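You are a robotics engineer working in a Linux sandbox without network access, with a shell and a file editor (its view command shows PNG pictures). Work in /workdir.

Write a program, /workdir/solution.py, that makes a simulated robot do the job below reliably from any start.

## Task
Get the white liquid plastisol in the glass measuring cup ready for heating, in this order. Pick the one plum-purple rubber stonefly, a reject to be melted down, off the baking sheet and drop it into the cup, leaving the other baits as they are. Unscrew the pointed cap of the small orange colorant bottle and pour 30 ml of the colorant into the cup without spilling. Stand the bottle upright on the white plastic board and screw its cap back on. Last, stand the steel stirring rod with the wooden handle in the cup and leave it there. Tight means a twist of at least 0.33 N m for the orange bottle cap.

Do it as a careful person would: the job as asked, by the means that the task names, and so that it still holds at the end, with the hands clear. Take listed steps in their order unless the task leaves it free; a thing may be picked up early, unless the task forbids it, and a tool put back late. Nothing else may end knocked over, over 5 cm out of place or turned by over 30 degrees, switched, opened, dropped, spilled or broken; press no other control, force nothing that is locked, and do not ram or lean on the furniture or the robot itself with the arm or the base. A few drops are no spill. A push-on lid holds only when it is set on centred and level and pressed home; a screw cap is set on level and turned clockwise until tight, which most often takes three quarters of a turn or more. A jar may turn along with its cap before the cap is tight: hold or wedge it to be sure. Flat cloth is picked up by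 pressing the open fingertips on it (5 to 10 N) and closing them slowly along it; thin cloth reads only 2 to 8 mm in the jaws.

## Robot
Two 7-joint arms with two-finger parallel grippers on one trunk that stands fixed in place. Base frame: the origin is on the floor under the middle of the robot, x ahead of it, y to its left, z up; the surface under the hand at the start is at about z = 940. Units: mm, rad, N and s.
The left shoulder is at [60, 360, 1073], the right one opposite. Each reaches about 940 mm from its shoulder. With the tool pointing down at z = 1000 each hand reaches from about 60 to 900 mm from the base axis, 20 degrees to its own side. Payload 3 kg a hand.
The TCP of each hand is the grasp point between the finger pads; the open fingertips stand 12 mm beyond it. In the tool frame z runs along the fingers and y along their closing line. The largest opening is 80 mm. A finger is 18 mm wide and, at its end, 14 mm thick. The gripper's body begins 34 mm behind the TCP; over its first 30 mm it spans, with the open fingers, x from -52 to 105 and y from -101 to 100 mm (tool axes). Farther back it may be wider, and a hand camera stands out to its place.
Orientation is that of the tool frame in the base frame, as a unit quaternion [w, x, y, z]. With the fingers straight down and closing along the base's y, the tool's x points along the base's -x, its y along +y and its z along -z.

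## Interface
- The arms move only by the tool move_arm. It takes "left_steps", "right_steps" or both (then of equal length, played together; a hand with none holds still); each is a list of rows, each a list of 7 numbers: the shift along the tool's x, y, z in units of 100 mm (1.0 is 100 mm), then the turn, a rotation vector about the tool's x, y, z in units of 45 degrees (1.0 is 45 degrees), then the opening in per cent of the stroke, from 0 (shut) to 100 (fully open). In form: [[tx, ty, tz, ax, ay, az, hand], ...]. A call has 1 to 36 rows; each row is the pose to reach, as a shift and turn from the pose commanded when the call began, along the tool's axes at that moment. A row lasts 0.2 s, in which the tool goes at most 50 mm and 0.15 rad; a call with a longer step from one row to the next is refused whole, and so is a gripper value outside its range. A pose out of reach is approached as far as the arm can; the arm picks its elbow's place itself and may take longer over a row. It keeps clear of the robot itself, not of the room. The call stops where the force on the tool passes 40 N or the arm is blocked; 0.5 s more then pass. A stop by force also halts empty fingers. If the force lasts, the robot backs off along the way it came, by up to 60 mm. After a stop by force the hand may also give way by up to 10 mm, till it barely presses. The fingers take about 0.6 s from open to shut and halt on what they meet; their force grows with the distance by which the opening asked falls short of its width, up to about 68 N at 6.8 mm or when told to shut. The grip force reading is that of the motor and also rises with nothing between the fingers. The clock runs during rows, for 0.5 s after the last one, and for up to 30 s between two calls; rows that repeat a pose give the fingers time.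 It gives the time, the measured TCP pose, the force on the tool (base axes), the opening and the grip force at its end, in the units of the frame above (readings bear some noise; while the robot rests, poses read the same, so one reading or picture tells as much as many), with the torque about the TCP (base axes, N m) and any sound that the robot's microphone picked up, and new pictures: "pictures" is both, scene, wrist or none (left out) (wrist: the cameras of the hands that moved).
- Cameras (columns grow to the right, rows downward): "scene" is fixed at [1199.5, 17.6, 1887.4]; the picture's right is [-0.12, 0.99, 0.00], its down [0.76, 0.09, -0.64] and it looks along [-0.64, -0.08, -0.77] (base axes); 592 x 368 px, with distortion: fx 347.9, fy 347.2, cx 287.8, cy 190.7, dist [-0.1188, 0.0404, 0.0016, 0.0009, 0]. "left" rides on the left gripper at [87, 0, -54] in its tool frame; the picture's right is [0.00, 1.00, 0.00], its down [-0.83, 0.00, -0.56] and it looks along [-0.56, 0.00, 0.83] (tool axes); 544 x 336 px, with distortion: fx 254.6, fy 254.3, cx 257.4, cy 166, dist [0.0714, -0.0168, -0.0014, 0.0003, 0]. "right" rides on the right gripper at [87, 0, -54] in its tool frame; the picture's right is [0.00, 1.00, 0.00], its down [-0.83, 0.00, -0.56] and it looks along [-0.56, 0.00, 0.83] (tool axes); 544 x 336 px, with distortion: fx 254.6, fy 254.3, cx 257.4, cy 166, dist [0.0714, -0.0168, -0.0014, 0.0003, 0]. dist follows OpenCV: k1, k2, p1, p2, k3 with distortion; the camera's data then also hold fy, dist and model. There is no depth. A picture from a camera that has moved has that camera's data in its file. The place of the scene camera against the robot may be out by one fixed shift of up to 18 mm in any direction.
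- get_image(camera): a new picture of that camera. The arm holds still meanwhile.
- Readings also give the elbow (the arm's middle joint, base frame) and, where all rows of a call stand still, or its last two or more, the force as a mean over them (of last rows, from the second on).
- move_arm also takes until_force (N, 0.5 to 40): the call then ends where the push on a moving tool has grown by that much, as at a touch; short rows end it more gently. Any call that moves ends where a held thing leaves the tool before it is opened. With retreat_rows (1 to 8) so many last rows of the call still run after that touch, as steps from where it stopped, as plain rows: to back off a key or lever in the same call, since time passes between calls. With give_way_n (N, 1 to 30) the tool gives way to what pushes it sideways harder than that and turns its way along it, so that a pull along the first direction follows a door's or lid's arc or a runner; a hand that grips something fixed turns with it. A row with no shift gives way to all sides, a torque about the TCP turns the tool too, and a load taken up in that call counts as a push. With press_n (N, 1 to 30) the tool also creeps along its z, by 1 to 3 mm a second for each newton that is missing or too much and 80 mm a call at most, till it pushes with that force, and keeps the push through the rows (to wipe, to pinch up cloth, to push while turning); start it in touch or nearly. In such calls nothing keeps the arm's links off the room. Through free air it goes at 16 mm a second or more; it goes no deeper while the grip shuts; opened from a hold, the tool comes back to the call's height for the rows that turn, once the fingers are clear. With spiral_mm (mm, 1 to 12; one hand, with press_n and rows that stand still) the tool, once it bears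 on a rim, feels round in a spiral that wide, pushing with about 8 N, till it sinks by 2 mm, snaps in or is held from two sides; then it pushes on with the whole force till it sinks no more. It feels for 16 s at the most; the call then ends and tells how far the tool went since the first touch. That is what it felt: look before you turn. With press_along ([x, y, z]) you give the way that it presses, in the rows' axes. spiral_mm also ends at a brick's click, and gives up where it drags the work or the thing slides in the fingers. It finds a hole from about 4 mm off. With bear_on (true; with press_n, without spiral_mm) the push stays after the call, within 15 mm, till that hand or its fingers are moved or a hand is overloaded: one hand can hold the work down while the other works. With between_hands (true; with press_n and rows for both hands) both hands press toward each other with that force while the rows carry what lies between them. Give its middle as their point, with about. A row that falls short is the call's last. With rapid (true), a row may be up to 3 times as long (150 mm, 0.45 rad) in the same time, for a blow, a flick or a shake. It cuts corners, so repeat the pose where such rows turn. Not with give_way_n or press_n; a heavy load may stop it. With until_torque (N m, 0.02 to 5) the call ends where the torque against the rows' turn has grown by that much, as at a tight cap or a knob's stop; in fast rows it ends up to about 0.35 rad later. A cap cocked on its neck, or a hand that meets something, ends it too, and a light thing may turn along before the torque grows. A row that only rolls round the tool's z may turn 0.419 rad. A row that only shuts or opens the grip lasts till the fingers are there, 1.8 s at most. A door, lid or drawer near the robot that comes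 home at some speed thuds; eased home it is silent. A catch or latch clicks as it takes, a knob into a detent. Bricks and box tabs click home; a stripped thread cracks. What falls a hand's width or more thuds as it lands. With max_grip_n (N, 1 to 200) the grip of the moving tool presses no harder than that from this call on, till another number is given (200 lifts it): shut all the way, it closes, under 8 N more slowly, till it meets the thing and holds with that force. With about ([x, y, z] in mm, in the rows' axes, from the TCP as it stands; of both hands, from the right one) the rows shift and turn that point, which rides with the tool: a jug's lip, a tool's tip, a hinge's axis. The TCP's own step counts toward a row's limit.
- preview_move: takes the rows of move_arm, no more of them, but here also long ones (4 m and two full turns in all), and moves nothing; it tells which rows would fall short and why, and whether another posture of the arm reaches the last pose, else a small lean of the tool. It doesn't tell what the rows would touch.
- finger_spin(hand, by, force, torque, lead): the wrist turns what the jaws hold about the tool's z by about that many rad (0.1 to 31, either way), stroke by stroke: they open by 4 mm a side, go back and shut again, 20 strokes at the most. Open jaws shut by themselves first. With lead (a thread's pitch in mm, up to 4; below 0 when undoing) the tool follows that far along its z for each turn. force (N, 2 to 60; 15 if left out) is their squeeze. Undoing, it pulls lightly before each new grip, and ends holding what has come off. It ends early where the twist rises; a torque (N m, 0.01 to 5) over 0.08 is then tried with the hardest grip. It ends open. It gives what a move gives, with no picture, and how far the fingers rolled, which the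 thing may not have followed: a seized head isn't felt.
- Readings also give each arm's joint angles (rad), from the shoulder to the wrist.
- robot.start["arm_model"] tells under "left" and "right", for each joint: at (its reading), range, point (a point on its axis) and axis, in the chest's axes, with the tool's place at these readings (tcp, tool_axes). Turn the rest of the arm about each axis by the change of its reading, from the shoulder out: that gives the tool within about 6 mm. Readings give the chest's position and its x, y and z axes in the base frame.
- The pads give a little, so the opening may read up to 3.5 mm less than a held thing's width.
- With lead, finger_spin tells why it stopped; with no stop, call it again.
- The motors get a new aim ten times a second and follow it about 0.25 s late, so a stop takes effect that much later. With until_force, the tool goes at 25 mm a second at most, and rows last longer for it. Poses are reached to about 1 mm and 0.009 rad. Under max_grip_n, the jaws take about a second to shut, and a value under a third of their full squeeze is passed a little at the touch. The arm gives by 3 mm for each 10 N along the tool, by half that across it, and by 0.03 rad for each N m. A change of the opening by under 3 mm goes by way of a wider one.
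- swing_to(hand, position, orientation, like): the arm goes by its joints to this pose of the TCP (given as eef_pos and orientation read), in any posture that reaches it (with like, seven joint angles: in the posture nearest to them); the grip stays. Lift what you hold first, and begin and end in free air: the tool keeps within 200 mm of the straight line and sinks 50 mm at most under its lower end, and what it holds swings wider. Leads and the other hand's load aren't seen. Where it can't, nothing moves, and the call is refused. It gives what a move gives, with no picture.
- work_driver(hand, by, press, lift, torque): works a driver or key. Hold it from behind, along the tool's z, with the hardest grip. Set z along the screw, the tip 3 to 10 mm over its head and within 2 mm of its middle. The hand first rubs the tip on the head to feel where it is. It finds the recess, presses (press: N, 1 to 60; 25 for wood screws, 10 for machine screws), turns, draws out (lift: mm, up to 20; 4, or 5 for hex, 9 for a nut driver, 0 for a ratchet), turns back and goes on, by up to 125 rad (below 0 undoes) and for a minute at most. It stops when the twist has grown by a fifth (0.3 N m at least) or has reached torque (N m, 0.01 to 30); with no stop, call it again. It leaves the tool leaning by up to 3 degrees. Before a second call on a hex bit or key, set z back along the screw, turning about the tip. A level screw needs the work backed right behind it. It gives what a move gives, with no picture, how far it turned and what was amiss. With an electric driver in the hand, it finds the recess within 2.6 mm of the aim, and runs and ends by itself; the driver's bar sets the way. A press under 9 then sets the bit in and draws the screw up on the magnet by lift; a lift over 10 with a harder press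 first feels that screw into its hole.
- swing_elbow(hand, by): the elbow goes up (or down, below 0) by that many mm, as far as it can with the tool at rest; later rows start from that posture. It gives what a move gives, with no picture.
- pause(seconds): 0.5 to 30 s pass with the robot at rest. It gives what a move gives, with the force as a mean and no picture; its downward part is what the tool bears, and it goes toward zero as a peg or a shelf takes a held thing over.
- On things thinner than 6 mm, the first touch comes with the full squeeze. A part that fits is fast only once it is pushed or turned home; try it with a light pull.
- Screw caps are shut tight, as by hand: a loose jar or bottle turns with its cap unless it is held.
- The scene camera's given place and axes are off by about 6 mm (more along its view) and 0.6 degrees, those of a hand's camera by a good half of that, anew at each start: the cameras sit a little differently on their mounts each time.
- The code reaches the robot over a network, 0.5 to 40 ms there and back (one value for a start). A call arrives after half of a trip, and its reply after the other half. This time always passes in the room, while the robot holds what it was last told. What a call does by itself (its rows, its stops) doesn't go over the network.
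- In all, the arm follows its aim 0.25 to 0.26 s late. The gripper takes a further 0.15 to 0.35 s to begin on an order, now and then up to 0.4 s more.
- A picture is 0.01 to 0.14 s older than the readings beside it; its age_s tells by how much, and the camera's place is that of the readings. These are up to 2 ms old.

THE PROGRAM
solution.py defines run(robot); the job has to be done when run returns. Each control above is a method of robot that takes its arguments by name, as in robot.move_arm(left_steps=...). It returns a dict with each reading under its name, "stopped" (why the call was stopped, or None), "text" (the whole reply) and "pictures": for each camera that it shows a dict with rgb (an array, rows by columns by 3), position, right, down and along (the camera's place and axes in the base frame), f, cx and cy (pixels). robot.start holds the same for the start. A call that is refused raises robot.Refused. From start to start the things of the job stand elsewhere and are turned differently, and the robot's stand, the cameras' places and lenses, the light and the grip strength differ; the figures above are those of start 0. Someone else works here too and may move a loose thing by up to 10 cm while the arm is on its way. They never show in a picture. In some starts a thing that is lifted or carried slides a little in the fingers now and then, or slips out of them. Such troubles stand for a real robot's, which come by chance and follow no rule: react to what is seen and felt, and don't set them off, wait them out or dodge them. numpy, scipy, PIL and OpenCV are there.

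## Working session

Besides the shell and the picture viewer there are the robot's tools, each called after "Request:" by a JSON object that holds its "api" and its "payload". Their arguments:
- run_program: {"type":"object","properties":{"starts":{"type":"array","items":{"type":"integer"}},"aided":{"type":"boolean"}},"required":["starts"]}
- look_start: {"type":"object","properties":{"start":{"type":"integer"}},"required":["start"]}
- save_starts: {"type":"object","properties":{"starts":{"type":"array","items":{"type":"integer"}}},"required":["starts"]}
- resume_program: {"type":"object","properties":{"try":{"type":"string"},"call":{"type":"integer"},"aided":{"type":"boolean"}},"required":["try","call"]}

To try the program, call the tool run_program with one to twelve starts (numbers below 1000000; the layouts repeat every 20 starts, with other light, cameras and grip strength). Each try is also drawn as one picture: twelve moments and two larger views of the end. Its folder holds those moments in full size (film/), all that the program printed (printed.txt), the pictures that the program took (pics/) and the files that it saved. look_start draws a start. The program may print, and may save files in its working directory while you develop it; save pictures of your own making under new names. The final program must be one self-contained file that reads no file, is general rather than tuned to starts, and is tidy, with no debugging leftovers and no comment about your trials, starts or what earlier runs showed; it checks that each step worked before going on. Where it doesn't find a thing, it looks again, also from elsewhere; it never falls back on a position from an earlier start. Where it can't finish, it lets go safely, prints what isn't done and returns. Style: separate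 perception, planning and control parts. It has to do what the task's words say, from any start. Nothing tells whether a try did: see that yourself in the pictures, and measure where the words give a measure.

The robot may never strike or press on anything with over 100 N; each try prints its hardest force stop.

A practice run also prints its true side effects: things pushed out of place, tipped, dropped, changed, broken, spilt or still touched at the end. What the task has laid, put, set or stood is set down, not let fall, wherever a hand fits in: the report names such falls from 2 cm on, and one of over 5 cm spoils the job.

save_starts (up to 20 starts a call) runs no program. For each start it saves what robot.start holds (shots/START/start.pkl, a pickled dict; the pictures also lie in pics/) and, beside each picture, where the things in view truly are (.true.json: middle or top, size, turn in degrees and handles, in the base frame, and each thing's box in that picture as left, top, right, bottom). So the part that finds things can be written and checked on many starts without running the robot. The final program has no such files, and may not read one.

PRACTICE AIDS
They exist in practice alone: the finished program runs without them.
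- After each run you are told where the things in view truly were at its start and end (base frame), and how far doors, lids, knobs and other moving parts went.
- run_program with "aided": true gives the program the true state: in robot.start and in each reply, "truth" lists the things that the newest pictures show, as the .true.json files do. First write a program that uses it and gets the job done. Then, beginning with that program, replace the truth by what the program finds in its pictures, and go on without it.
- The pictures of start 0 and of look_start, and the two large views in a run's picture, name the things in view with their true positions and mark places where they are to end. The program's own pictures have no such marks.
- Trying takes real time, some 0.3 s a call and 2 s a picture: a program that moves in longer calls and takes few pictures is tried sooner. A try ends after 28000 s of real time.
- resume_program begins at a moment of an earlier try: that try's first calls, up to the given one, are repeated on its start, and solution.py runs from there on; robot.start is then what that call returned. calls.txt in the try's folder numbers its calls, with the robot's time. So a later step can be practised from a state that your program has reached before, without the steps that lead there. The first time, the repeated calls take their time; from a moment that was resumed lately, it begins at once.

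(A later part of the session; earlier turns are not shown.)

```bash
cd /workdir && ls && cat src/p0_head.py && cat src/p3_hand.py
```

```text
dev
dump.py
pics
runs
shots
solution.py
src
start0
"""Get the plastisol in the measuring cup ready for heating.

The plum stonefly is dropped into the cup, 30 ml of colorant are poured in, the bottle is stood
on the board and capped, and the stirring rod is stood in the cup. Units: mm, rad, N and s.
"""
from dataclasses import dataclass
from itertools import combinations, product

import cv2
import numpy as np
from scipy import ndimage
from scipy.optimize import least_squares
from scipy.spatial.transform import Rotation

# Sizes of the things; heights are given above what they stand on.
TABLE_Z = 940.0
CUP_HEIGHT, CUP_RIM_RADIUS, CUP_FLOOR = 116.0, 53.0, 4.0
LIQUID_HEIGHT, LIQUID_RADIUS = 37.0, 41.5
TUB_HEIGHT, TUB_RADIUS = 65.0, 57.0
BOARD_HEIGHT, BOARD_WIDTH = 11.0, 225.0
SHEET_RIM, FLY_HEIGHT = 25.0, 8.0
ROD_STEEL, ROD_HANDLE, ROD_AXIS_HEIGHT = 150.0, 72.0, 8.0
BOTTLE_RADIUS, MOUTH_HEIGHT, MOUTH_RADIUS, BOTTLE_HEIGHT = 22.0, 126.0, 8.8, 161.0
BODY_OUTLINE = [(20, 0), (21.4, 3), (21.7, 76), (21.1, 98), (10.4, 111.3), (8.8, 113.7), (11.7, 114), (11.7, 115), (8.8, 115.3)]
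NECK_OUTLINE = [(MOUTH_RADIUS, MOUTH_HEIGHT)]
CAP_OUTLINE = [(11.8, 118.5), (11.8, 128.3), (11, 129), (5, 129), (1.3, BOTTLE_HEIGHT)]

CAMERA_IN_TOOL = np.array([87.0, 0.0, -54.0])
CAMERA_AXES_IN_TOOL = np.array([[0.0, -0.83, -0.56], [1.0, 0.0, 0.0], [0.0, -0.56, 0.83]])
UP = np.array([0.0, 0.0, 1.0])
deg = np.radians


def heading(angle):
    return np.array([np.cos(angle), np.sin(angle), 0.0])


def bearing(vector):
    return float(np.arctan2(vector[1], vector[0]))


def wrap(angle):
    return (angle + np.pi) % (2 * np.pi) - np.pi


def at_height(point, z):
    return np.array([point[0], point[1], z], float)


def apart(a, b):
    """Distance of two points as seen from above."""
    return float(np.hypot(a[0] - b[0], a[1] - b[1]))


def turned(rotation_vector):
    return Rotation.from_rotvec(rotation_vector).as_matrix()


# ========================================= Control ==========================================

ROW_TIME = 0.2


class Setback(Exception):
    """Something did not go as planned."""


class Rig:
    """The robot and its newest readings."""

    def __init__(self, robot):
        self.robot, self.reading = robot, dict(robot.start)

    def call(self, control, **arguments):
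        try:
            reply = getattr(self.robot, control)(**arguments)
        except self.robot.Refused as refusal:
            raise Setback(f"{control} was refused: {refusal}") from refusal
        self.reading.update(reply)
        return reply


class Hand:
    """One arm with its gripper and its camera."""

    def __init__(self, rig, side):
        self.rig, self.side = rig, side
        self.model = ArmModel(rig.reading, side)
        self.mount_error, self.opening, self.near_yaw = np.zeros(6), self.gap, 0.0

    def read(self, name):
        return np.array(self.rig.reading[f"{self.side}_{name}"], float)

    @property
    def gap(self):
        return float(self.read("finger_gap"))

    @property
    def position(self):
        return self.read("eef_pos")

    @property
    def axes(self):
        return Rotation.from_quat(np.roll(self.read("orientation"), -1)).as_matrix()

    @property
    def pose(self):
        axes = self.axes
        yaw = self.near_yaw + wrap(bearing(axes[:, 1]) - np.pi / 2 - self.near_yaw)
        return Pose(self.position, yaw, float(np.arctan2(axes[2, 0], -axes[2, 2])))

    def play(self, path, **options):
        """Play the poses, one a row. Returns why the robot stopped on the way, or None."""
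        while path:
            position, axes, rows = self.position, self.axes, []
            for pose in path[:36]:
                turn = Rotation.from_matrix(axes.T @ pose.axes).as_rotvec()
                if np.linalg.norm(turn) > 2.0:
                    break
                rows.append(np.r_[(pose.position - position) @ axes / 100, turn / deg(45), self.opening / 0.8].tolist())
            reply = self.rig.call("move_arm", **{f"{self.side}_steps": rows}, **options)
            self.near_yaw, path = path[len(rows) // 2].yaw, path[len(rows):]
            if reply["stopped"]:
                return reply["stopped"]
        return None

    def line(self, poses, speed, turn_speed):
        path = [self.pose]
        for pose in poses:
            last = path[-1]
            time = max(np.linalg.norm(pose.position - last.position) / speed,
                       np.hypot(pose.yaw - last.yaw, pose.tilt - last.tilt) / turn_speed)
            count = int(time / ROW_TIME) + 1
            path += [last.towards(pose, (row + 1) / count) for row in range(count)]
        return path[1:] + path[-1:]

    def move(self, *poses, speed=210.0, turn_speed=0.6, slack=8.0):
        """Go through the poses on straight lines, ending within slack of the last."""
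        stop = self.play(self.line(poses, speed, turn_speed))
        miss = np.linalg.norm(self.position - poses[-1].position)
        if stop or miss > slack:
            raise Setback(f"the {self.side} hand ended {miss:.0f} mm short ({stop or 'out of reach'})")

    def feel(self, *poses, force=4.0, speed=20.0, turn_speed=0.2):
        """Go slowly through the poses till the hand touches something; returns whether it did."""
        stop = self.play(self.line(poses, speed, turn_speed), until_force=force)
        if stop and "force" not in stop:
            raise Setback(f"the {self.side} hand was stopped ({stop})")
        return bool(stop)

    def grip(self, opening, force=200.0):
        """Bring the fingers to the opening (0 shuts them on what is there); returns their gap."""
        self.opening = opening
        self.rig.call("move_arm", **{f"{self.side}_steps": [[0.0] * 6 + [opening / 0.8]]}, max_grip_n=force)
        return self.gap

    def spin(self, by, force, torque):
        """Turn a cap along its thread; returns the robot's account of it."""
        reply = self.rig.call("finger_spin", hand=self.side, by=by, force=force, torque=torque, lead=np.copysign(3.0, by))
        self.near_yaw = self.model.outward(self.position) + self.model.mirror * self.read("joint angles")[6]
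        return reply["text"]

    def raise_elbow(self):
        self.rig.call("swing_elbow", hand=self.side, by=150.0)

    def look(self):
        return View(self.rig.call("get_image", camera=self.side)["pictures"][self.side], self.gap, self.mount_error)

    def rise(self, z=TRAVEL_Z):
        if self.position[2] < z - 5:
            self.move(self.pose.at(z), speed=150.0, slack=8.0 + z - TRAVEL_Z)

    def look_from(self, place, yaw, tilt):
        self.rise()
        self.move(camera_pose(place, yaw, tilt), slack=60.0)
        return self.look()

    def look_down(self, place):
        return self.look_from(place, *plan_look_down(self.model, place, self.pose.yaw))

    def park(self):
        self.rise()
        self.move(Pose(np.array([450.0, self.model.mirror * 380.0, TABLE_Z + 330]), 0.0), slack=60.0)

    def weigh(self, seconds):
        """The weight that the hand bears, as a mean over that time."""
        pauses = int(np.ceil(seconds / 30))
        return -np.mean([self.rig.call("pause", seconds=seconds / pauses)[f"{self.side}_mean force"][2] for _ in range(pauses)])
```

```bash
cd /workdir && cat src/p4_job.py
```

```text
# Where each camera looks from to search the work top: its place, and the hand's yaw and tilt in degrees.
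VIEWPOINTS = {
    "left": [((400, 170, 1330), 0, 25), ((520, 200, 1300), 75, 25), ((600, 230, 1270), 0, 5), ((560, 260, 1290), -80, 20)],
    "right": [((430, -175, 1330), 0, 25), ((500, -230, 1300), 90, 25), ((620, -250, 1310), 0, 5), ((560, -180, 1290), -70, 20)],
}
FLY_OPENING, ROD_OPENING, CAP_OPENING = 26.0, 34.0, 48.0
HANDOVER_Z = TABLE_Z + 195.0
CAP_TORQUE = 0.5


def persist(step, tries=4):
    """Run the step, again after a setback."""
    for attempt in range(tries):
        try:
            return step()
        except Setback as setback:
            if attempt == tries - 1:
                raise
            print(f"Trying again: {setback}.")


class Job:
    """The steps of the job and what is known of the things."""

    def __init__(self, robot):
        self.rig = Rig(robot)
        self.left, self.right = Hand(self.rig, "left"), Hand(self.rig, "right")
        self.cup = self.cup_handle = self.board = self.tub = self.bottle = self.stand = None
        self.survey_views = {}

    def other(self, hand):
        return self.right if hand is self.left else self.left

    def obstacles(self, with_bottle=True):
        posts = cup_posts(self.cup, self.cup_handle)
        if self.tub is not None:
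            posts.append(post(self.tub, TUB_RADIUS, TUB_HEIGHT))
        if with_bottle:
            posts.append(post(self.bottle, BOTTLE_RADIUS, self.bottle[2] - TABLE_Z + BOTTLE_HEIGHT))
        return posts

    # ---- Looking ----

    def search(self, name, find, hands, first=0):
        """What find makes of a view, from one viewpoint after the other till it finds the thing."""
        for hand in hands:
            if len(hands) > 1:
                self.other(hand).park()
            points = VIEWPOINTS[hand.side]
            for place, yaw, tilt in points[first:] + points[:first]:
                found = find(hand.look_from(place, deg(yaw), deg(tilt)))
                if found is not None:
                    return found
        raise Setback(f"{name} is not to be seen")

    def recall(self, name, find, side, order):
        """What find makes of the survey's views, or else of new ones."""
        for index in order:
            found = find(self.survey_views[side][index])
            if found is not None:
                return found
        return self.search(name, find, (self.left, self.right))

    def survey(self):
        """Calibrate both hand cameras and find the things that the arms must keep clear of."""
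        for hand in (self.right, self.left):
            self.other(hand).park()
            hand.opening = 0.0
            views = [hand.look_from(place, deg(yaw), deg(tilt)) for place, yaw, tilt in VIEWPOINTS[hand.side]]
            error = find_mount_error(views)
            hand.mount_error = np.zeros(6) if error is None else error
            for view in views:
                view.correct(hand.mount_error)
            self.survey_views[hand.side] = views
        self.tub = find_tub(self.survey_views["left"][2])
        self.board = self.recall("the board", find_board, "right", (2, 0, 1, 3))
        self.bottle = self.recall("the bottle", find_bottle, "right", (0, 1, 3))
        self.cup = max((find_cup(view) for side in VIEWPOINTS for view in self.survey_views[side][:2]), key=lambda found: found[1])[0]
        self.measure_cup(self.left)

    def measure_cup(self, hand):
        """Find the cup's axis and handle from straight above."""
        for _ in range(4):
            view = hand.look_down(at_height(self.cup, TABLE_Z + 320))
            axis, quality = find_cup(view, self.cup, 160.0)
            NOTE("cup", axis, quality)
            if quality < 0.9:
                axis = self.search("the cup", clear_cup, (hand,))
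            centred, self.cup = quality > 0.9 and apart(axis, self.cup) < 35, axis
            if centred:
                self.cup_handle = find_cup_handle(view, axis)
                return
        raise Setback("the cup is not to be seen from above")

    def cup_is_there(self, view):
        """Whether the view shows the cup where it was last measured."""
        axis, quality = find_cup(view, self.cup, 130.0)
        NOTE("cup there", axis, quality)
        return apart(axis, self.cup) < 10

    # ---- Taking flat things off the table ----

    def pinch(self, hand, grip, force):
        """Feel down to the surface under the grip and shut the fingers just above it; returns their gap."""
        hand.move(grip.moved(14 * UP), speed=90.0)
        if hand.feel(grip.moved(-4 * UP), force=3.0):
            if hand.position[2] > grip.position[2] + 8:
                raise Setback("the fingers came down on something")
            hand.move(hand.pose.moved(1.2 * UP))
        return hand.grip(0.0, force)

    # ---- The stonefly ----

    def drop_fly(self):
        self.fly = self.recall("the plum stonefly", lambda view: find_fly(view, self.cup), "left", (2, 1, 0, 3))
        persist(self.carry_fly, 6)

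    def carry_fly(self):
        hand = self.left
        fly, self.fly = self.fly, None
        hand.rise()
        hand.grip(FLY_OPENING)
        if fly is None:
            fly = self.search("the plum stonefly", lambda view: find_fly(view, self.cup), (hand,), first=2)
        grip = self.hover_over_fly(hand, fly)
        gap = self.pinch(hand, grip, 20.0)
        hand.rise()
        view = hand.look()
        NOTE("fly gap", gap, hand.gap)
        if hand.gap < 1.5:
            raise Setback("the stonefly is not in the fingers")
        self.measure_cup(hand)
        over = Pose(at_height(self.cup, TABLE_Z + CUP_HEIGHT + 40), hand.pose.yaw)
        hand.move(over)
        self.cup_is_there(hand.look())
        if hand.gap < 1.5:
            raise Setback("the stonefly has slipped out of the fingers")
        if hand.feel(over.at(TABLE_Z + CUP_HEIGHT - 22), speed=25.0):
            raise Setback("the hand met the cup")
        hand.grip(FLY_OPENING)
        self.measure_cup(hand)

    def hover_over_fly(self, hand, fly):
        """Bring the open fingers close over the fly, following it if it lies otherwise; returns the grip."""
        clutter = []
        for _ in range(5):
            grip = plan_fly_grip(hand.model, fly, FLY_OPENING, self.obstacles() + clutter)
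            if grip is None:
                raise Setback("there is no room to grip the stonefly")
            hover = grip.moved(45 * UP)
            if apart(hand.position, hover.position) > 15 or abs(hand.pose.yaw - hover.yaw) > 0.3:
                hand.rise()
                hand.move(hover.at(TRAVEL_Z))
            hand.move(hover, speed=150.0)
            view = hand.look()
            seen = find_fly(view, self.cup)
            NOTE("fly", fly, seen)
            if seen is None:
                raise Setback("the stonefly is no longer where it was")
            settled = apart(seen.point, fly.point) < 2.5 and abs(np.sin(seen.yaw - fly.yaw)) < 0.2
            fly, clutter = seen, [post(point, 1.0, 12.0) for point in find_clutter(view, seen)]
            if settled and clearance(hand_balls(grip, FLY_OPENING), self.obstacles() + clutter) > 0:
                return grip.moved(at_height(seen.point - grip.position, 0))
        raise Setback("the stonefly cannot be made out steadily")

    # ---- The bottle ----

    def open_bottle(self):
        self.left.park()
        view = self.right.look_down(self.board.point + [-50, 20, 320])
        self.board = find_board(view) or self.board
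        self.stand = plan_stand(self.left.model, self.board, self.obstacles(with_bottle=False))
        NOTE("stand", self.board, self.stand)
        if self.stand is None:
            raise Setback("the cup leaves the arm no room to stand the bottle on the board")
        persist(self.hand_bottle_over)
        persist(self.unscrew, 3)

    def hand_bottle_over(self):
        """The right hand lifts the bottle by its cap, and the left hand takes its body."""
        left, right, hold = self.left, self.right, self.stand.pose.at(HANDOVER_Z)
        crossed = right.model.unwound(hold.yaw - np.pi / 2, hold.position)
        self.take_bottle_by_cap(right)
        offer = Pose(hold.position + (CAP_GRIP - BODY_GRIP) * UP, crossed)
        right.move(right.pose.at(offer.position[2]), speed=120.0)
        right.move(offer, speed=160.0)
        right.look()
        left.opening = 80.0
        ready = Pose(hold.point([30, 0, -130]), hold.yaw, hold.tilt)
        level_yaw = left.model.outward(ready.position) + self.stand.hand_side * deg(95)
        left.move(Pose(ready.position + [-60, 120, 90], level_yaw, deg(30)), Pose(ready.position + [-30, 50, 40], level_yaw, deg(90)), ready)
        NOTE("ready", left.read("joint angles"), left.read("elbow"))
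        left.raise_elbow()
        NOTE("ready", left.read("joint angles"), left.read("elbow"))
        left.move(Pose(hold.point([0, 0, -70]), hold.yaw, hold.tilt), speed=120.0)
        left.look()
        left.move(hold, speed=70.0)
        gap = left.grip(0.0)
        NOTE("body gap", gap, left.read("joint angles"))
        if abs(gap - 2 * BOTTLE_RADIUS + 1.5) > 3:
            raise Setback("the left hand has not got the bottle")
        left.look()

    def take_bottle_by_cap(self, hand):
        hand.rise()
        hand.opening = CAP_OPENING
        found = []
        for yaw in deg([190, 10, 190, 10, 100]):
            hover = Pose(self.bottle + (BOTTLE_HEIGHT + 26) * UP, yaw)
            hand.move(hover.at(max(hand.position[2], TRAVEL_Z)), hover)
            base = find_bottle(hand.look(), self.bottle, 130.0)
            NOTE("bottle", base)
            if base is None:
                base, found = self.search("the bottle", find_bottle, (hand,)), []
            elif apart(base, self.bottle) > 25:
                found = []
            else:
                found.append(base)
            self.bottle = base
            if len(found) > 1 and apart(found[-1], found[-2]) < 9:
                break
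        else:
            raise Setback("the bottle cannot be made out steadily")
        self.bottle = np.mean(found[-2:], axis=0)
        grip = Pose(self.bottle + CAP_GRIP * UP, hand.pose.yaw)
        hand.move(grip.moved(40 * UP), speed=80.0)
        if hand.feel(grip, speed=25.0):
            raise Setback("the fingers came down on the bottle")
        gap = hand.grip(0.0)
        NOTE("cap gap", gap)
        if abs(gap - 23) > 2.5:
            hand.grip(CAP_OPENING)
            raise Setback("the fingers have not got the bottle's cap")
        hand.look()

    def unscrew(self):
        left, right = self.left, self.right
        right.grip(CAP_OPENING - 10)
        right.move(Pose(right.position, right.model.unwound(left.pose.yaw, right.position)))
        account = right.spin(-12.0, 40.0, 1.0)
        NOTE("unscrew", account.split("\n")[-3:], right.position - left.position)
        if "come off" not in account:
            raise Setback("the cap has not come off")
        right.opening = 0.0
        right.look()
        right.move(right.pose.moved(35 * UP), speed=60.0)
        left.look()
        right.move(Pose(self.board.point + [-90, -130, 290], deg(20)))
        right.look()

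    def pour(self):
        hand = self.left
        base, axis = np.array([-BODY_GRIP, 0, 0]), np.array([1.0, 0, 0])
        yaw = hand.model.outward(self.cup) + self.stand.hand_side * deg(100)

        def tipped(pitch):
            return pour_pose(self.cup, yaw, deg(pitch), base, axis)

        hand.move(hand.pose.moved(20 * UP), tipped(20).moved(40 * UP), tipped(45), tipped(60), speed=150.0)
        self.cup_is_there(hand.look())
        hand.move(tipped(75), speed=80.0, turn_speed=0.3)
        POUR(self, hand, tipped)
        hand.look()
        hand.move(tipped(60), tipped(45), tipped(20).moved(40 * UP), self.stand.pose.at(HANDOVER_Z), speed=150.0)

    def stand_bottle(self):
        hand, pose = self.left, self.stand.pose
        NOTE("stand", hand.read("joint angles"), hand.read("elbow"))
        hand.raise_elbow()
        NOTE("stand", hand.read("joint angles"), hand.read("elbow"))
        hand.look()
        hand.move(pose.moved(22 * UP), speed=90.0)
        NOTE("room", stand_room(hand.model, pose, hand.model.solve(pose, hand.read("joint angles")), self.board, self.obstacles(False)))
        touched = hand.feel(pose.moved(-15 * UP), speed=15.0)
        NOTE("stood", touched, hand.position - pose.position, hand.read("joint angles"))
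        if not touched:
            raise Setback("the bottle has not met the board")
        hand.grip(2 * BOTTLE_RADIUS + 10)
        self.rig.call("pause", seconds=1.0)
        hand.grip(0.0)
        hand.look()

    def close_bottle(self):
        left, right = self.left, self.right
        self.bottle = at_height(left.position, self.board.point[2])
        over = Pose(self.bottle + (BOTTLE_HEIGHT + 20) * UP, right.model.unwound(left.pose.yaw + deg(10), self.bottle))
        right.move(over.moved(40 * UP), over)
        right.look()
        right.move(over.at(self.bottle[2] + CAP_GRIP + 18), speed=60.0)
        touched = right.feel(over.at(self.bottle[2] + CAP_GRIP - 3), speed=12.0)
        NOTE("cap set", touched, right.position - self.bottle)
        account = right.spin(14.0, 25.0, CAP_TORQUE)
        NOTE("screw", account.split("\n")[-3:], right.position - self.bottle)
        right.opening = right.gap
        left.look()
        right.grip(CAP_OPENING)
        right.park()
        left.grip(80.0)
        back = Pose(left.pose.point([0, 0, -12]), left.pose.yaw, left.pose.tilt)
        left.move(back, back.at(TRAVEL_Z + 50), speed=100.0)
        level_yaw = left.model.outward(back.position) + self.stand.hand_side * deg(95)
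        left.move(Pose(back.point([0, 0, -150]) + 200 * UP, level_yaw, deg(80)))
        left.park()

    # ---- The rod ----

    def stand_rod(self):
        persist(self.carry_rod, 5)

    def carry_rod(self):
        rod = self.search("the rod", clear_rod, (self.left,))
        plan = plan_rod([self.left.model, self.right.model], rod, ROD_OPENING, self.cup, self.cup_handle, self.obstacles())
        NOTE("rod", rod, plan)
        if plan is None:
            rod = self.shift_rod(rod)
            plan = plan_rod([self.left.model, self.right.model], rod, ROD_OPENING, self.cup, self.cup_handle, self.obstacles())
            NOTE("rod", rod, plan)
        if plan is None:
            raise Setback("there is no room to grip the rod's handle")
        hand = self.left if plan.side == "left" else self.right
        self.other(hand).park()
        rod, grip = self.hover_over_rod(hand, rod, plan.grip)
        gap = self.pinch(hand, grip, 200.0)
        NOTE("rod gap", gap)
        if not 12 < gap < 22:
            hand.grip(ROD_OPENING)
            raise Setback("the fingers have not got the rod's handle")
        tip = (at_height(rod.point + ROD_STEEL * heading(rod.yaw), TABLE_Z + 4) - hand.position) @ hand.axes
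        butt = (at_height(rod.point - ROD_HANDLE * heading(rod.yaw), TABLE_Z + ROD_AXIS_HEIGHT) - hand.position) @ hand.axes
        hand.look()
        hand.rise(TRAVEL_Z + 60)
        hand.look()
        high, above, inside, leaning = rod_path(self.cup, plan.yaw, tip, (butt - tip) / np.linalg.norm(butt - tip))
        hand.move(Pose(at_height(high.position, TRAVEL_Z + 110), plan.yaw), high)
        hand.move(above, speed=100.0)
        hand.look()
        hand.move(inside, speed=80.0)
        hand.feel(leaning, leaning.moved(-25 * UP), force=2.0)
        NOTE("rod down", hand.position - leaning.position)
        hand.look()
        hand.grip(ROD_OPENING)
        self.rig.call("pause", seconds=1.0)
        hand.move(Pose(hand.pose.point([0, 0, -70]), hand.pose.yaw, hand.pose.tilt), speed=90.0)
        hand.look()
        hand.move(Pose(hand.position + 110 * UP, plan.yaw, deg(25)), slack=40.0)
        hand.look_down(at_height(self.cup, TABLE_Z + 420))
        hand.park()

    def hover_over_rod(self, hand, rod, grip):
        """Bring the open fingers close over the grip and look again; returns the rod and the grip as they now are."""
        hand.rise()
        hand.opening = ROD_OPENING
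        hand.move(grip.at(TRAVEL_Z))
        hand.move(grip.moved(60 * UP), speed=150.0)
        seen, quality = find_rod(hand.look(), rod.point, 30.0)
        NOTE("rod close", seen, quality)
        turn = wrap(seen.yaw - rod.yaw)
        if quality < 1.5 or apart(seen.point, rod.point) > 14 or abs(turn) > 0.12:
            raise Setback("the rod is no longer where it was")
        offset = turned(turn * UP) @ (grip.position - rod.point)
        return seen, Pose(seen.point + offset, grip.yaw + turn, grip.tilt)

    def shift_rod(self, rod):
        """Take the rod by its steel and lay it where its handle can be gripped."""
        hand = self.left
        view = hand.look_down(at_height(0.8 * self.cup + 0.2 * self.board.point, TABLE_Z + 380))
        plan = plan_rod_shift(hand.model, rod, FLY_OPENING, self.obstacles(), find_free_table(view))
        NOTE("shift", plan)
        if plan is None:
            raise Setback("there is no free place to lay the rod")
        grip, place, laid = plan
        _, grip = self.hover_over_rod(hand, rod, grip)
        gap = self.pinch(hand, grip, 200.0)
        NOTE("steel gap", gap)
        if gap < 3:
            raise Setback("the fingers have not got the rod")
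        height = hand.position[2]
        hand.rise()
        hand.move(place.at(TRAVEL_Z), place.at(height + 25), speed=160.0)
        hand.look()
        hand.feel(place.at(height - 4), force=2.5)
        hand.grip(ROD_OPENING)
        hand.rise()
        return laid


def clear_cup(view):
    axis, quality = find_cup(view)
    return axis if quality > 0.9 else None


def clear_rod(view):
    rod, quality = find_rod(view)
    NOTE("rod?", rod, quality)
    return rod if quality > 1.9 else None


def run(robot):
    job = Job(robot)
    steps = [("finding the things", job.survey),
             ("dropping the stonefly into the cup", job.drop_fly),
             ("unscrewing the cap", job.open_bottle),
             ("pouring the colorant", job.pour),
             ("standing the bottle on the board", job.stand_bottle),
             ("screwing the cap on", job.close_bottle),
             ("standing the rod in the cup", job.stand_rod)]
    for index, (name, step) in enumerate(steps):
        try:
            step()
        except Setback as setback:
            print(f"Not done: {'; '.join(name for name, _ in steps[index:])}. Reason: {setback}.")
            return
    print("Done.")
```

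```bash
cd /workdir && cat src/p2_plan.py && cat dev/foot.py dev/build.py dev/lg.py
```

```text
# ========================================= Planning =========================================

TRAVEL_Z = TABLE_Z + 195.0      # a hand that points down clears all things from this height on
BODY_GRIP, CAP_GRIP = 57.0, 131.0       # where the bottle is held, above its base


@dataclass
class Pose:
    """A pose of the TCP. At yaw 0 and tilt 0 the fingers point down and close along y; tilt raises the camera."""
    position: np.ndarray
    yaw: float
    tilt: float = 0.0

    @property
    def axes(self):
        return turned([0, 0, self.yaw]) @ np.diag([-1.0, 1.0, -1.0]) @ turned([0, self.tilt, 0])

    @classmethod
    def placing(cls, in_tool, point, yaw, tilt):
        """The pose that brings a point which rides with the tool to the given point."""
        return cls(point - cls(point, yaw, tilt).axes @ in_tool, yaw, tilt)

    def point(self, in_tool):
        return self.position + np.asarray(in_tool, float) @ self.axes.T

    def moved(self, shift):
        return Pose(self.position + shift, self.yaw, self.tilt)

    def at(self, z):
        return Pose(at_height(self.position, z), self.yaw, self.tilt)

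    def towards(self, other, share):
        return Pose(self.position + share * (other.position - self.position),
                    self.yaw + share * (other.yaw - self.yaw), self.tilt + share * (other.tilt - self.tilt))


def camera_pose(place, yaw, tilt):
    return Pose.placing(CAMERA_IN_TOOL, np.asarray(place, float), yaw, tilt)


class ArmModel:
    """Kinematics and rough shape of one arm."""

    def __init__(self, start, side):
        model, chest = start["arm_model"][side], np.array(start["chest position"], float)
        self.side, self.mirror = side, 1 if side == "left" else -1
        self.zero = np.array(model["at"], float)
        self.low, self.high = np.array(model["range"], float).T
        self.points, self.tcp = np.array(model["point"]) + chest, np.array(model["tcp"]) + chest
        self.directions = np.array(model["axis"]) / np.linalg.norm(model["axis"], axis=1, keepdims=True)
        self.tool_axes = np.array(model["tool_axes"], float).T

    def outward(self, point):
        """The bearing of a point from the shoulder."""
        return bearing(point - self.points[0])

    def unwound(self, yaw, point):
        """The same yaw, by whole turns nearest to the middle of the wrist's range."""
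        middle = self.outward(point) + self.mirror * (self.low[6] + self.high[6]) / 2
        return middle + wrap(yaw - middle)

    def chain(self, joints):
        """TCP, tool axes, and a point and the direction of each joint's axis."""
        turn, shift, points, directions = np.eye(3), np.zeros(3), [], []
        for point, direction, angle in zip(self.points, self.directions, joints - self.zero):
            points.append(turn @ point + shift)
            directions.append(turn @ direction)
            step = cv2.Rodrigues(directions[-1] * angle)[0]
            turn, shift = step @ turn, step @ (shift - points[-1]) + points[-1]
        return turn @ self.tcp + shift, turn @ self.tool_axes, np.array(points), np.array(directions)

    def solve(self, pose, joints=None, margin=0.08):
        """Joint angles for the pose, near the given ones or else with the elbow up; None if out of reach."""
        if joints is None:
            outward = self.outward(pose.position)
            joints = [-self.mirror * outward, 0.3, 0.0, 1.6, 0.0, 1.4, self.mirror * (pose.yaw - outward)]
        joints, axes = np.clip(joints, self.low + margin, self.high - margin), pose.axes
        for _ in range(40):
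            tcp, tool_axes, points, directions = self.chain(joints)
            error = np.r_[(pose.position - tcp) / 300, cv2.Rodrigues(axes @ tool_axes.T)[0].ravel()]
            if np.abs(error).max() < 1e-3:
                return joints
            jacobian = np.vstack([np.cross(directions, tcp - points).T / 300, directions.T])
            step = jacobian.T @ np.linalg.solve(jacobian @ jacobian.T + 1e-3 * np.eye(6), error)
            joints = np.clip(joints + step * min(1.0, 0.4 / np.abs(step).max()), self.low + margin, self.high - margin)
        return None

    def reaches(self, poses, joints=None):
        """Whether the arm can pass through the poses one after the other."""
        for pose in poses:
            joints = self.solve(pose, joints)
            if joints is None:
                return False
        return True

    def link_balls(self, joints):
        """Balls (x, y, z, radius) that cover wrist and forearm."""
        _, _, points, directions = self.chain(joints)
        wrist, side, back = points[4], -self.mirror * directions[5], self.mirror * directions[4]
        balls = [((wrist + points[6]) / 2, 50), (points[3], 75)]
        balls += [(wrist + out * side + length * back, radius) for out, length, radius in (
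            (0, 0, 56), (80, 0, 56), (88, 55, 40), (80, 110, 36), (45, 165, 48), (0, 215, 58), (0, 270, 58), (0, 330, 60))]
        return np.array([[*centre, radius] for centre, radius in balls])


def hand_balls(pose, gap):
    """Balls (x, y, z, radius) that cover fingers, gripper body, camera and last link."""
    balls = [(0, side * (gap / 2 + y), z, radius) for side in (-1, 1) for y, z, radius in ((7, 4, 9), (9, -8, 11), (14, -22, 13))]
    balls += [(x, y, z, 16) for x in (-13, 13) for y in np.linspace(-86, 86, 11) for z in (-50, -68, -86)]
    balls += [(-33, 0, -54, 22), (87, 0, -58, 24), (55, 0, -75, 14), (0, -62, -122, 28), (0, 70, -112, 24)]
    balls += [(0, 0, z, 44) for z in (-135, -170, -205, -245)]
    balls = np.array(balls, float)
    return np.c_[pose.point(balls[:, :3]), balls[:, 3]]


def post(point, radius, height):
    """An obstacle: an upright cylinder on the table."""
    return [point[0], point[1], radius, TABLE_Z + height]


def cup_posts(axis, handle):
    return [post(axis + distance * heading(handle), radius, CUP_HEIGHT)
            for distance, radius in ((0, 56), (-42, 24), (62, 10), (75, 10), (88, 10))]


def clearance(balls, posts):
    posts = np.array(posts, float).reshape(-1, 1, 4)
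    beside = np.linalg.norm(balls[:, :2] - posts[..., :2], axis=2) - posts[..., 2]
    above = balls[:, 2] - posts[..., 3]
    gaps = np.hypot(np.maximum(beside, 0), np.maximum(above, 0)) + np.minimum(np.maximum(beside, above), 0)
    return float(np.min(gaps - balls[:, 3], initial=np.inf))


def plan_look_down(model, place, yaw):
    """Yaw and tilt, near the given yaw, with which the camera looks down from the place and the arm is not stretched."""
    def cost(way):
        joints = model.solve(camera_pose(place, *way))
        return np.inf if joints is None else abs(way[0] - yaw) - 6 * min(joints[3], 1.1) - 4 * way[1]

    yaws = model.outward(place) + model.mirror * deg(np.arange(-150, 91, 30))
    return min(product(yaws, deg([25, 10])), key=cost)


def plan_fly_grip(model, fly, gap, posts):
    """The pose for gripping the fly across its body that stays clearest of the obstacles, or None."""
    options = []
    for flip, skew, tilt in product((0, np.pi), deg([0, -10, 10, -20, 20, -32, 32]), deg([0, 15, -15])):
        pose = Pose(at_height(fly.point, TABLE_Z + 17), model.unwound(fly.yaw + flip + skew, fly.point), tilt)
        room = clearance(hand_balls(pose, gap), posts)
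        twist = abs(pose.yaw - model.outward(fly.point))
        options.append((min(room, 10) - 14 * abs(skew) - 20 * abs(tilt) - 0.5 * twist, room, pose))
    for _, room, pose in sorted(options, key=lambda option: -option[0]):
        if room > 0 and model.reaches([pose.at(TRAVEL_Z), pose]):
            return pose
    return None


@dataclass
class Stand:
    """Where on the board the bottle is stood: the left hand's level pose and its joint angles."""
    pose: Pose
    joints: np.ndarray

    @property
    def hand_side(self):
        """+1 or -1: the side to which the wrist is flipped, which it keeps while it holds the bottle."""
        return np.sign(self.joints[4])


def board_directions(left, board):
    """Along the board toward the left shoulder, and across it toward the baking sheet."""
    toward = heading(board.yaw) * np.sign(heading(board.yaw) @ (left.points[0] - board.point))
    return toward, np.cross(toward, UP)


def stand_room(left, pose, joints, board, posts):
    """How far the left arm stays from the obstacles, the board and the sheet's rim when it holds the bottle there."""
    hand, links = hand_balls(pose, 80), left.link_balls(joints)
    low = np.vstack([hand[(hand[:, :3] - pose.position) @ pose.axes[:, 2] < -100], links])
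    beside = np.maximum(BOARD_WIDTH / 2 + 5 - (low[:, :3] - board.point) @ board_directions(left, board)[1], 0)
    to_rim = np.hypot(beside, low[:, 2] - TABLE_Z - SHEET_RIM) - low[:, 3] - 3
    to_board = links[:, 2] - links[:, 3] - board.point[2]
    return min(clearance(np.vstack([hand, links]), posts), to_rim.min(), to_board.min())


def plan_stand(left, board, posts):
    """A place on the board and a posture in which the left hand holds the bottle there, clear of all else; or None."""
    toward, inward = board_directions(left, board)
    best, most = None, -np.inf
    for hand_side, along, across, swing in product((1, -1), (95, 60, 30), (-65, -35, 0, 35), deg(np.arange(10, 61, 5))):
        spot = board.point + along * toward + across * inward
        outward = left.outward(spot)
        pose = Pose(spot + BODY_GRIP * UP, outward + hand_side * (np.pi - swing), np.pi / 2)
        if clearance(hand_balls(pose, 80), posts) < 0:
            continue
        joints = left.solve(pose, [-outward, 0.9, 0.0, 1.1, 2.4 * hand_side, 0.6, 0.5 * hand_side], 0.15)
        if joints is None or joints[3] < 0.75:
            continue
        room = stand_room(left, pose, joints, board, posts)
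        worth = min(room, 35) + 25 * min(joints[3], 1.2) + 3 * hand_side - 0.08 * abs(across) + 0.02 * along
        if room > 0 and worth > most:
            best, most = Stand(pose, joints), worth
    return best


def pour_pose(cup, yaw, pitch, base, axis):
    """The pose that has the held bottle (base, axis in tool axes) tipped by pitch, its lip over the cup's middle."""
    tilt = np.pi / 2 - pitch + np.arctan2(axis[2], axis[0])
    lip = base + MOUTH_HEIGHT * axis + MOUTH_RADIUS * np.cross(axis, [0, 1, 0])
    pose = Pose.placing(lip, cup, yaw, tilt)
    lowest = min(pose.point(base + height * axis)[2] for height in (0, 100)) - BOTTLE_RADIUS * np.sin(pitch)
    return pose.moved((TABLE_Z + CUP_HEIGHT + 20 - lowest) * UP)


@dataclass
class RodPlan:
    """Which hand takes the rod, how it grips it, and its yaw over the cup."""
    side: str
    grip: Pose
    yaw: float


def rod_pose(tip_in_tool, rod_in_tool, tip, yaw, lean):
    """The pose that has the held rod's tip at the given point, leaning away from the hand."""
    return Pose.placing(tip_in_tool, tip, yaw, np.pi / 2 - lean + np.arctan2(rod_in_tool[2], rod_in_tool[0]))


def rod_path(cup, yaw, tip_in_tool, rod_in_tool):
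    """Poses of the held rod: high over the cup, just over it, deep in it, and leaning near the rim."""
    near = heading(yaw)
    return [rod_pose(tip_in_tool, rod_in_tool, cup + offset * near + height * UP, yaw, deg(lean)) for offset, height, lean in (
        (0, CUP_HEIGHT + 45, 25), (0, CUP_HEIGHT + 10, 15), (14, CUP_FLOOR + 30, 18), (24, CUP_FLOOR + 12, 31))]


def plan_rod(models, rod, gap, cup, handle, posts):
    """The clearest way to take the rod by its handle and bring it into the cup, or None."""
    options = []
    for model, back, tilt in product(models, (42, 32, 52, 60, 22), deg([8, 0, 15, 22])):
        point = at_height(rod.point - back * heading(rod.yaw), TABLE_Z + 15)
        grip = Pose(point, model.unwound(rod.yaw, point), -tilt)
        room = min(clearance(hand_balls(grip.moved(lift * UP), gap), posts) for lift in (0, 25, 50, 75))
        worth = min(room, 15) - 0.15 * abs(back - 42) - 10 * abs(tilt - deg(8)) + 3 * model.mirror
        options.append((worth, room, model, grip))
    for _, room, model, grip in sorted(options, key=lambda option: -option[0]):
        if room < 0 or not model.reaches([grip.at(TRAVEL_Z), grip]):
            continue
        tip = (rod.point + ROD_STEEL * heading(rod.yaw) - grip.position) @ grip.axes
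        for swing in deg([95, 80, 110, 60, 45]):
            yaw = model.outward(cup) + model.mirror * swing
            path = rod_path(cup, yaw, tip, -heading(rod.yaw) @ grip.axes)
            if abs(wrap(yaw - handle)) > deg(24) and model.reaches([Pose(path[0].position, yaw)] + path):
                return RodPlan(model.side, grip, yaw)
    return None


def plan_rod_shift(model, rod, gap, posts, free_table):
    """For a rod whose handle lies too near the cup: (grip on the steel, pose to lay it down, how it then lies), or None."""
    def grip_on(lying, ahead, flip=0.0):
        point = at_height(lying.point + ahead * heading(lying.yaw), TABLE_Z + 15)
        return Pose(point, model.unwound(lying.yaw + flip, point))

    def room(pose):
        return clearance(hand_balls(pose, gap), posts)

    ahead, flip = max(product(range(20, 136, 15), (0.0, np.pi)),
                      key=lambda way: min(room(grip_on(rod, *way)), 15) - 0.02 * abs(way[0] - 60) - 0.1 * way[1])
    grip = grip_on(rod, ahead, flip)
    if room(grip) < 0:
        return None
    options = []
    for yaw in deg(np.arange(-180, 180, 20)):
        joints = level_grid(rod.point, 420.0, 20.0).reshape(-1, 3)
        line = np.arange(-ROD_HANDLE, ROD_STEEL + 1, 10.0)[:, None] * heading(yaw)
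        margins = free_table(joints[:, None] + line).min(axis=1)
        for joint, margin in zip(joints[margins > 12], margins[margins > 12]):
            laid = Lying(joint, yaw)
            place = grip_on(laid, ahead, flip)
            least = min(margin, room(place), room(grip_on(laid, -42)))
            options.append((min(least, 30) - 3 * abs(place.yaw - grip.yaw) - 0.02 * apart(joint, rod.point), least, place, laid))
    for _, least, place, laid in sorted(options, key=lambda option: -option[0])[:40]:
        if least > 5 and all(model.reaches([pose.at(TRAVEL_Z), pose]) for pose in (place, grip_on(laid, -42))):
            return grip, place, laid
    return None



# ---------------- dev footer ----------------
import time as _time, pickle as _pickle, json as _json, sys as _sys, traceback as _tb
np.set_printoptions(precision=2,suppress=True,linewidth=200)
_LOG=open('log.txt','w'); _S={'n':0,'t0':_time.time(),'clock':0}
_print=print
def _w(*a): _print('[%d %.0fs %.0f]'%(_S['n'],_S['clock'],_time.time()-_S['t0']),*a,file=_LOG,flush=True)
def print(*a): _w('PRINT',*a); _print(*a)
def NOTE(*a): _w(*[round(x,2) if isinstance(x,float) else x for x in a])
def DEBUG(*a):
    if not hasattr(a[0],'rgb'): _w('   dbg',*a)
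_SHORT={'plum stonefly':'fly','orange colorant bottle':'bottle','orange bottle cap':'cap','stirring rod':'rod','measuring cup':'cup'}
_call=Rig.call
def _logged(self,control,**k):
    r=_call(self,control,**k); _S['n']+=1; _S['clock']=r.get('clock',_S['clock'])
    extra=[l for l in r['text'].split('\n') if l and not l.startswith(('left_','right_','chest','clock','left joints','right joints'))]
    if extra and control!='get_image': _w('  !',control,[e[:150] for e in extra])
    if control=='get_image':
        side=k['camera']; out=[]
        for t in r.get('truth',[]):
            if t['name'] in _SHORT:
                c=np.array(t['centre']); s='%s %s y%d t%d'%(_SHORT[t['name']],c.astype(int),t['yaw'],t['tilt'])
                for h in ('left','right'):
                    p=np.array(self.reading[h+'_eef_pos']); R=Rotation.from_quat(np.roll(self.reading[h+'_orientation'],-1)).as_matrix()
                    if np.linalg.norm(c-p)<110 and t['name']!='measuring cup': s+=' %s%s'%(h[0],((c-p)@R).round(1))
                out.append(s)
        _w('  pic',side,'gap',self.reading[side+'_finger_gap'],' | '.join(out))
    return r
Rig.call=_logged
def POUR(job,hand,tipped): pass
def _state(job):
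    d={k:v for k,v in job.__dict__.items() if k not in('rig','left','right')}
    return _pickle.dumps((_plain(d),{h.side:(h.mount_error,h.opening,h.near_yaw) for h in (job.left,job.right)},{k:v for k,v in job.rig.reading.items() if k not in('pictures','truth')},_S['n']))
def _plain(x):
    if isinstance(x,dict): return {k:_plain(v) for k,v in x.items() if k!='survey_views'}
    if hasattr(x,'__dataclass_fields__'): return ('__dc',type(x).__name__,_plain(x.__dict__))
    return x
def _unplain(x):
    if isinstance(x,dict): return {k:_unplain(v) for k,v in x.items()}
    if isinstance(x,tuple) and len(x)==3 and isinstance(x[0],str) and x[0]=='__dc': return globals()[x[1]](**_unplain(x[2]))
    return x
_NAMES=['survey','drop_fly','open_bottle','pour','stand_bottle','close_bottle','stand_rod']
_RESUME=None; _ONLY=None
exec(open('/workdir/dev/conf.py').read())
def _wrap(name):
    f=getattr(Job,name)
    def g(self):
        if _RESUME and _NAMES.index(name)<_NAMES.index(_RESUME[1]): return
        if _ONLY and name not in _ONLY: return
        _w('=== step',name); open('state_%s.pkl'%name,'wb').write(_state(self))
        try: f(self)
        except Setback: raise
        except Exception: _w(_tb.format_exc()); raise
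    setattr(Job,name,g)
for _n in _NAMES: _wrap(_n)
if _RESUME:
    _init=Job.__init__
    def _resumed(self,robot):
        d,hands,reading,n=_pickle.load(open('/workdir/runs/%s/state_%s.pkl'%_RESUME,'rb'))
        class R:
            start={**reading,**robot.start}; Refused=robot.Refused
            def __getattr__(s,k): return getattr(robot,k)
        _init(self,R()); self.__dict__.update(_unplain(d)); _S['n']=n
        for h in (self.left,self.right): h.mount_error,h.opening,h.near_yaw=hands[h.side]
    Job.__init__=_resumed
import glob,sys
src=''.join(open(f).read() for f in sorted(glob.glob('/workdir/src/p[0-9]_*.py')))
open('/workdir/dev/sol.py','w').write(src)
if len(sys.argv)>1:
    open('/workdir/solution.py','w').write(src+(open(sys.argv[1]).read() if sys.argv[1]!='clean' else ''))
import sys,re,glob
# compact log: drop unchanged truth entries
for d in sys.argv[1:]:
  for f in sorted(glob.glob('/workdir/runs/%s*/log.txt'%d)):
    print('#####',f.split('/')[-2]); last={}
    for l in open(f):
        l=l.rstrip().replace('np.float64','').replace('array','').replace('Lying','L').replace('point=','').replace('position=','')
        l=re.sub(r'(\d\.\d\d)\d+',r'\1',l); l=re.sub(r' +',' ',l)
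        m=re.match(r'(.*pic \w+ gap [\d.-]+) ?(.*)',l)
        if m:
            out=[]
            for e in m.group(2).split(' | '):
                k=e.split(' ')[0]
                if last.get(k)!=e: out.append(e)
                last[k]=e
            if out: print(m.group(1),' | '.join(out))
        elif 'changed by as much' in l or 'dbg q' in l: pass
        else: print(l[:300])
```

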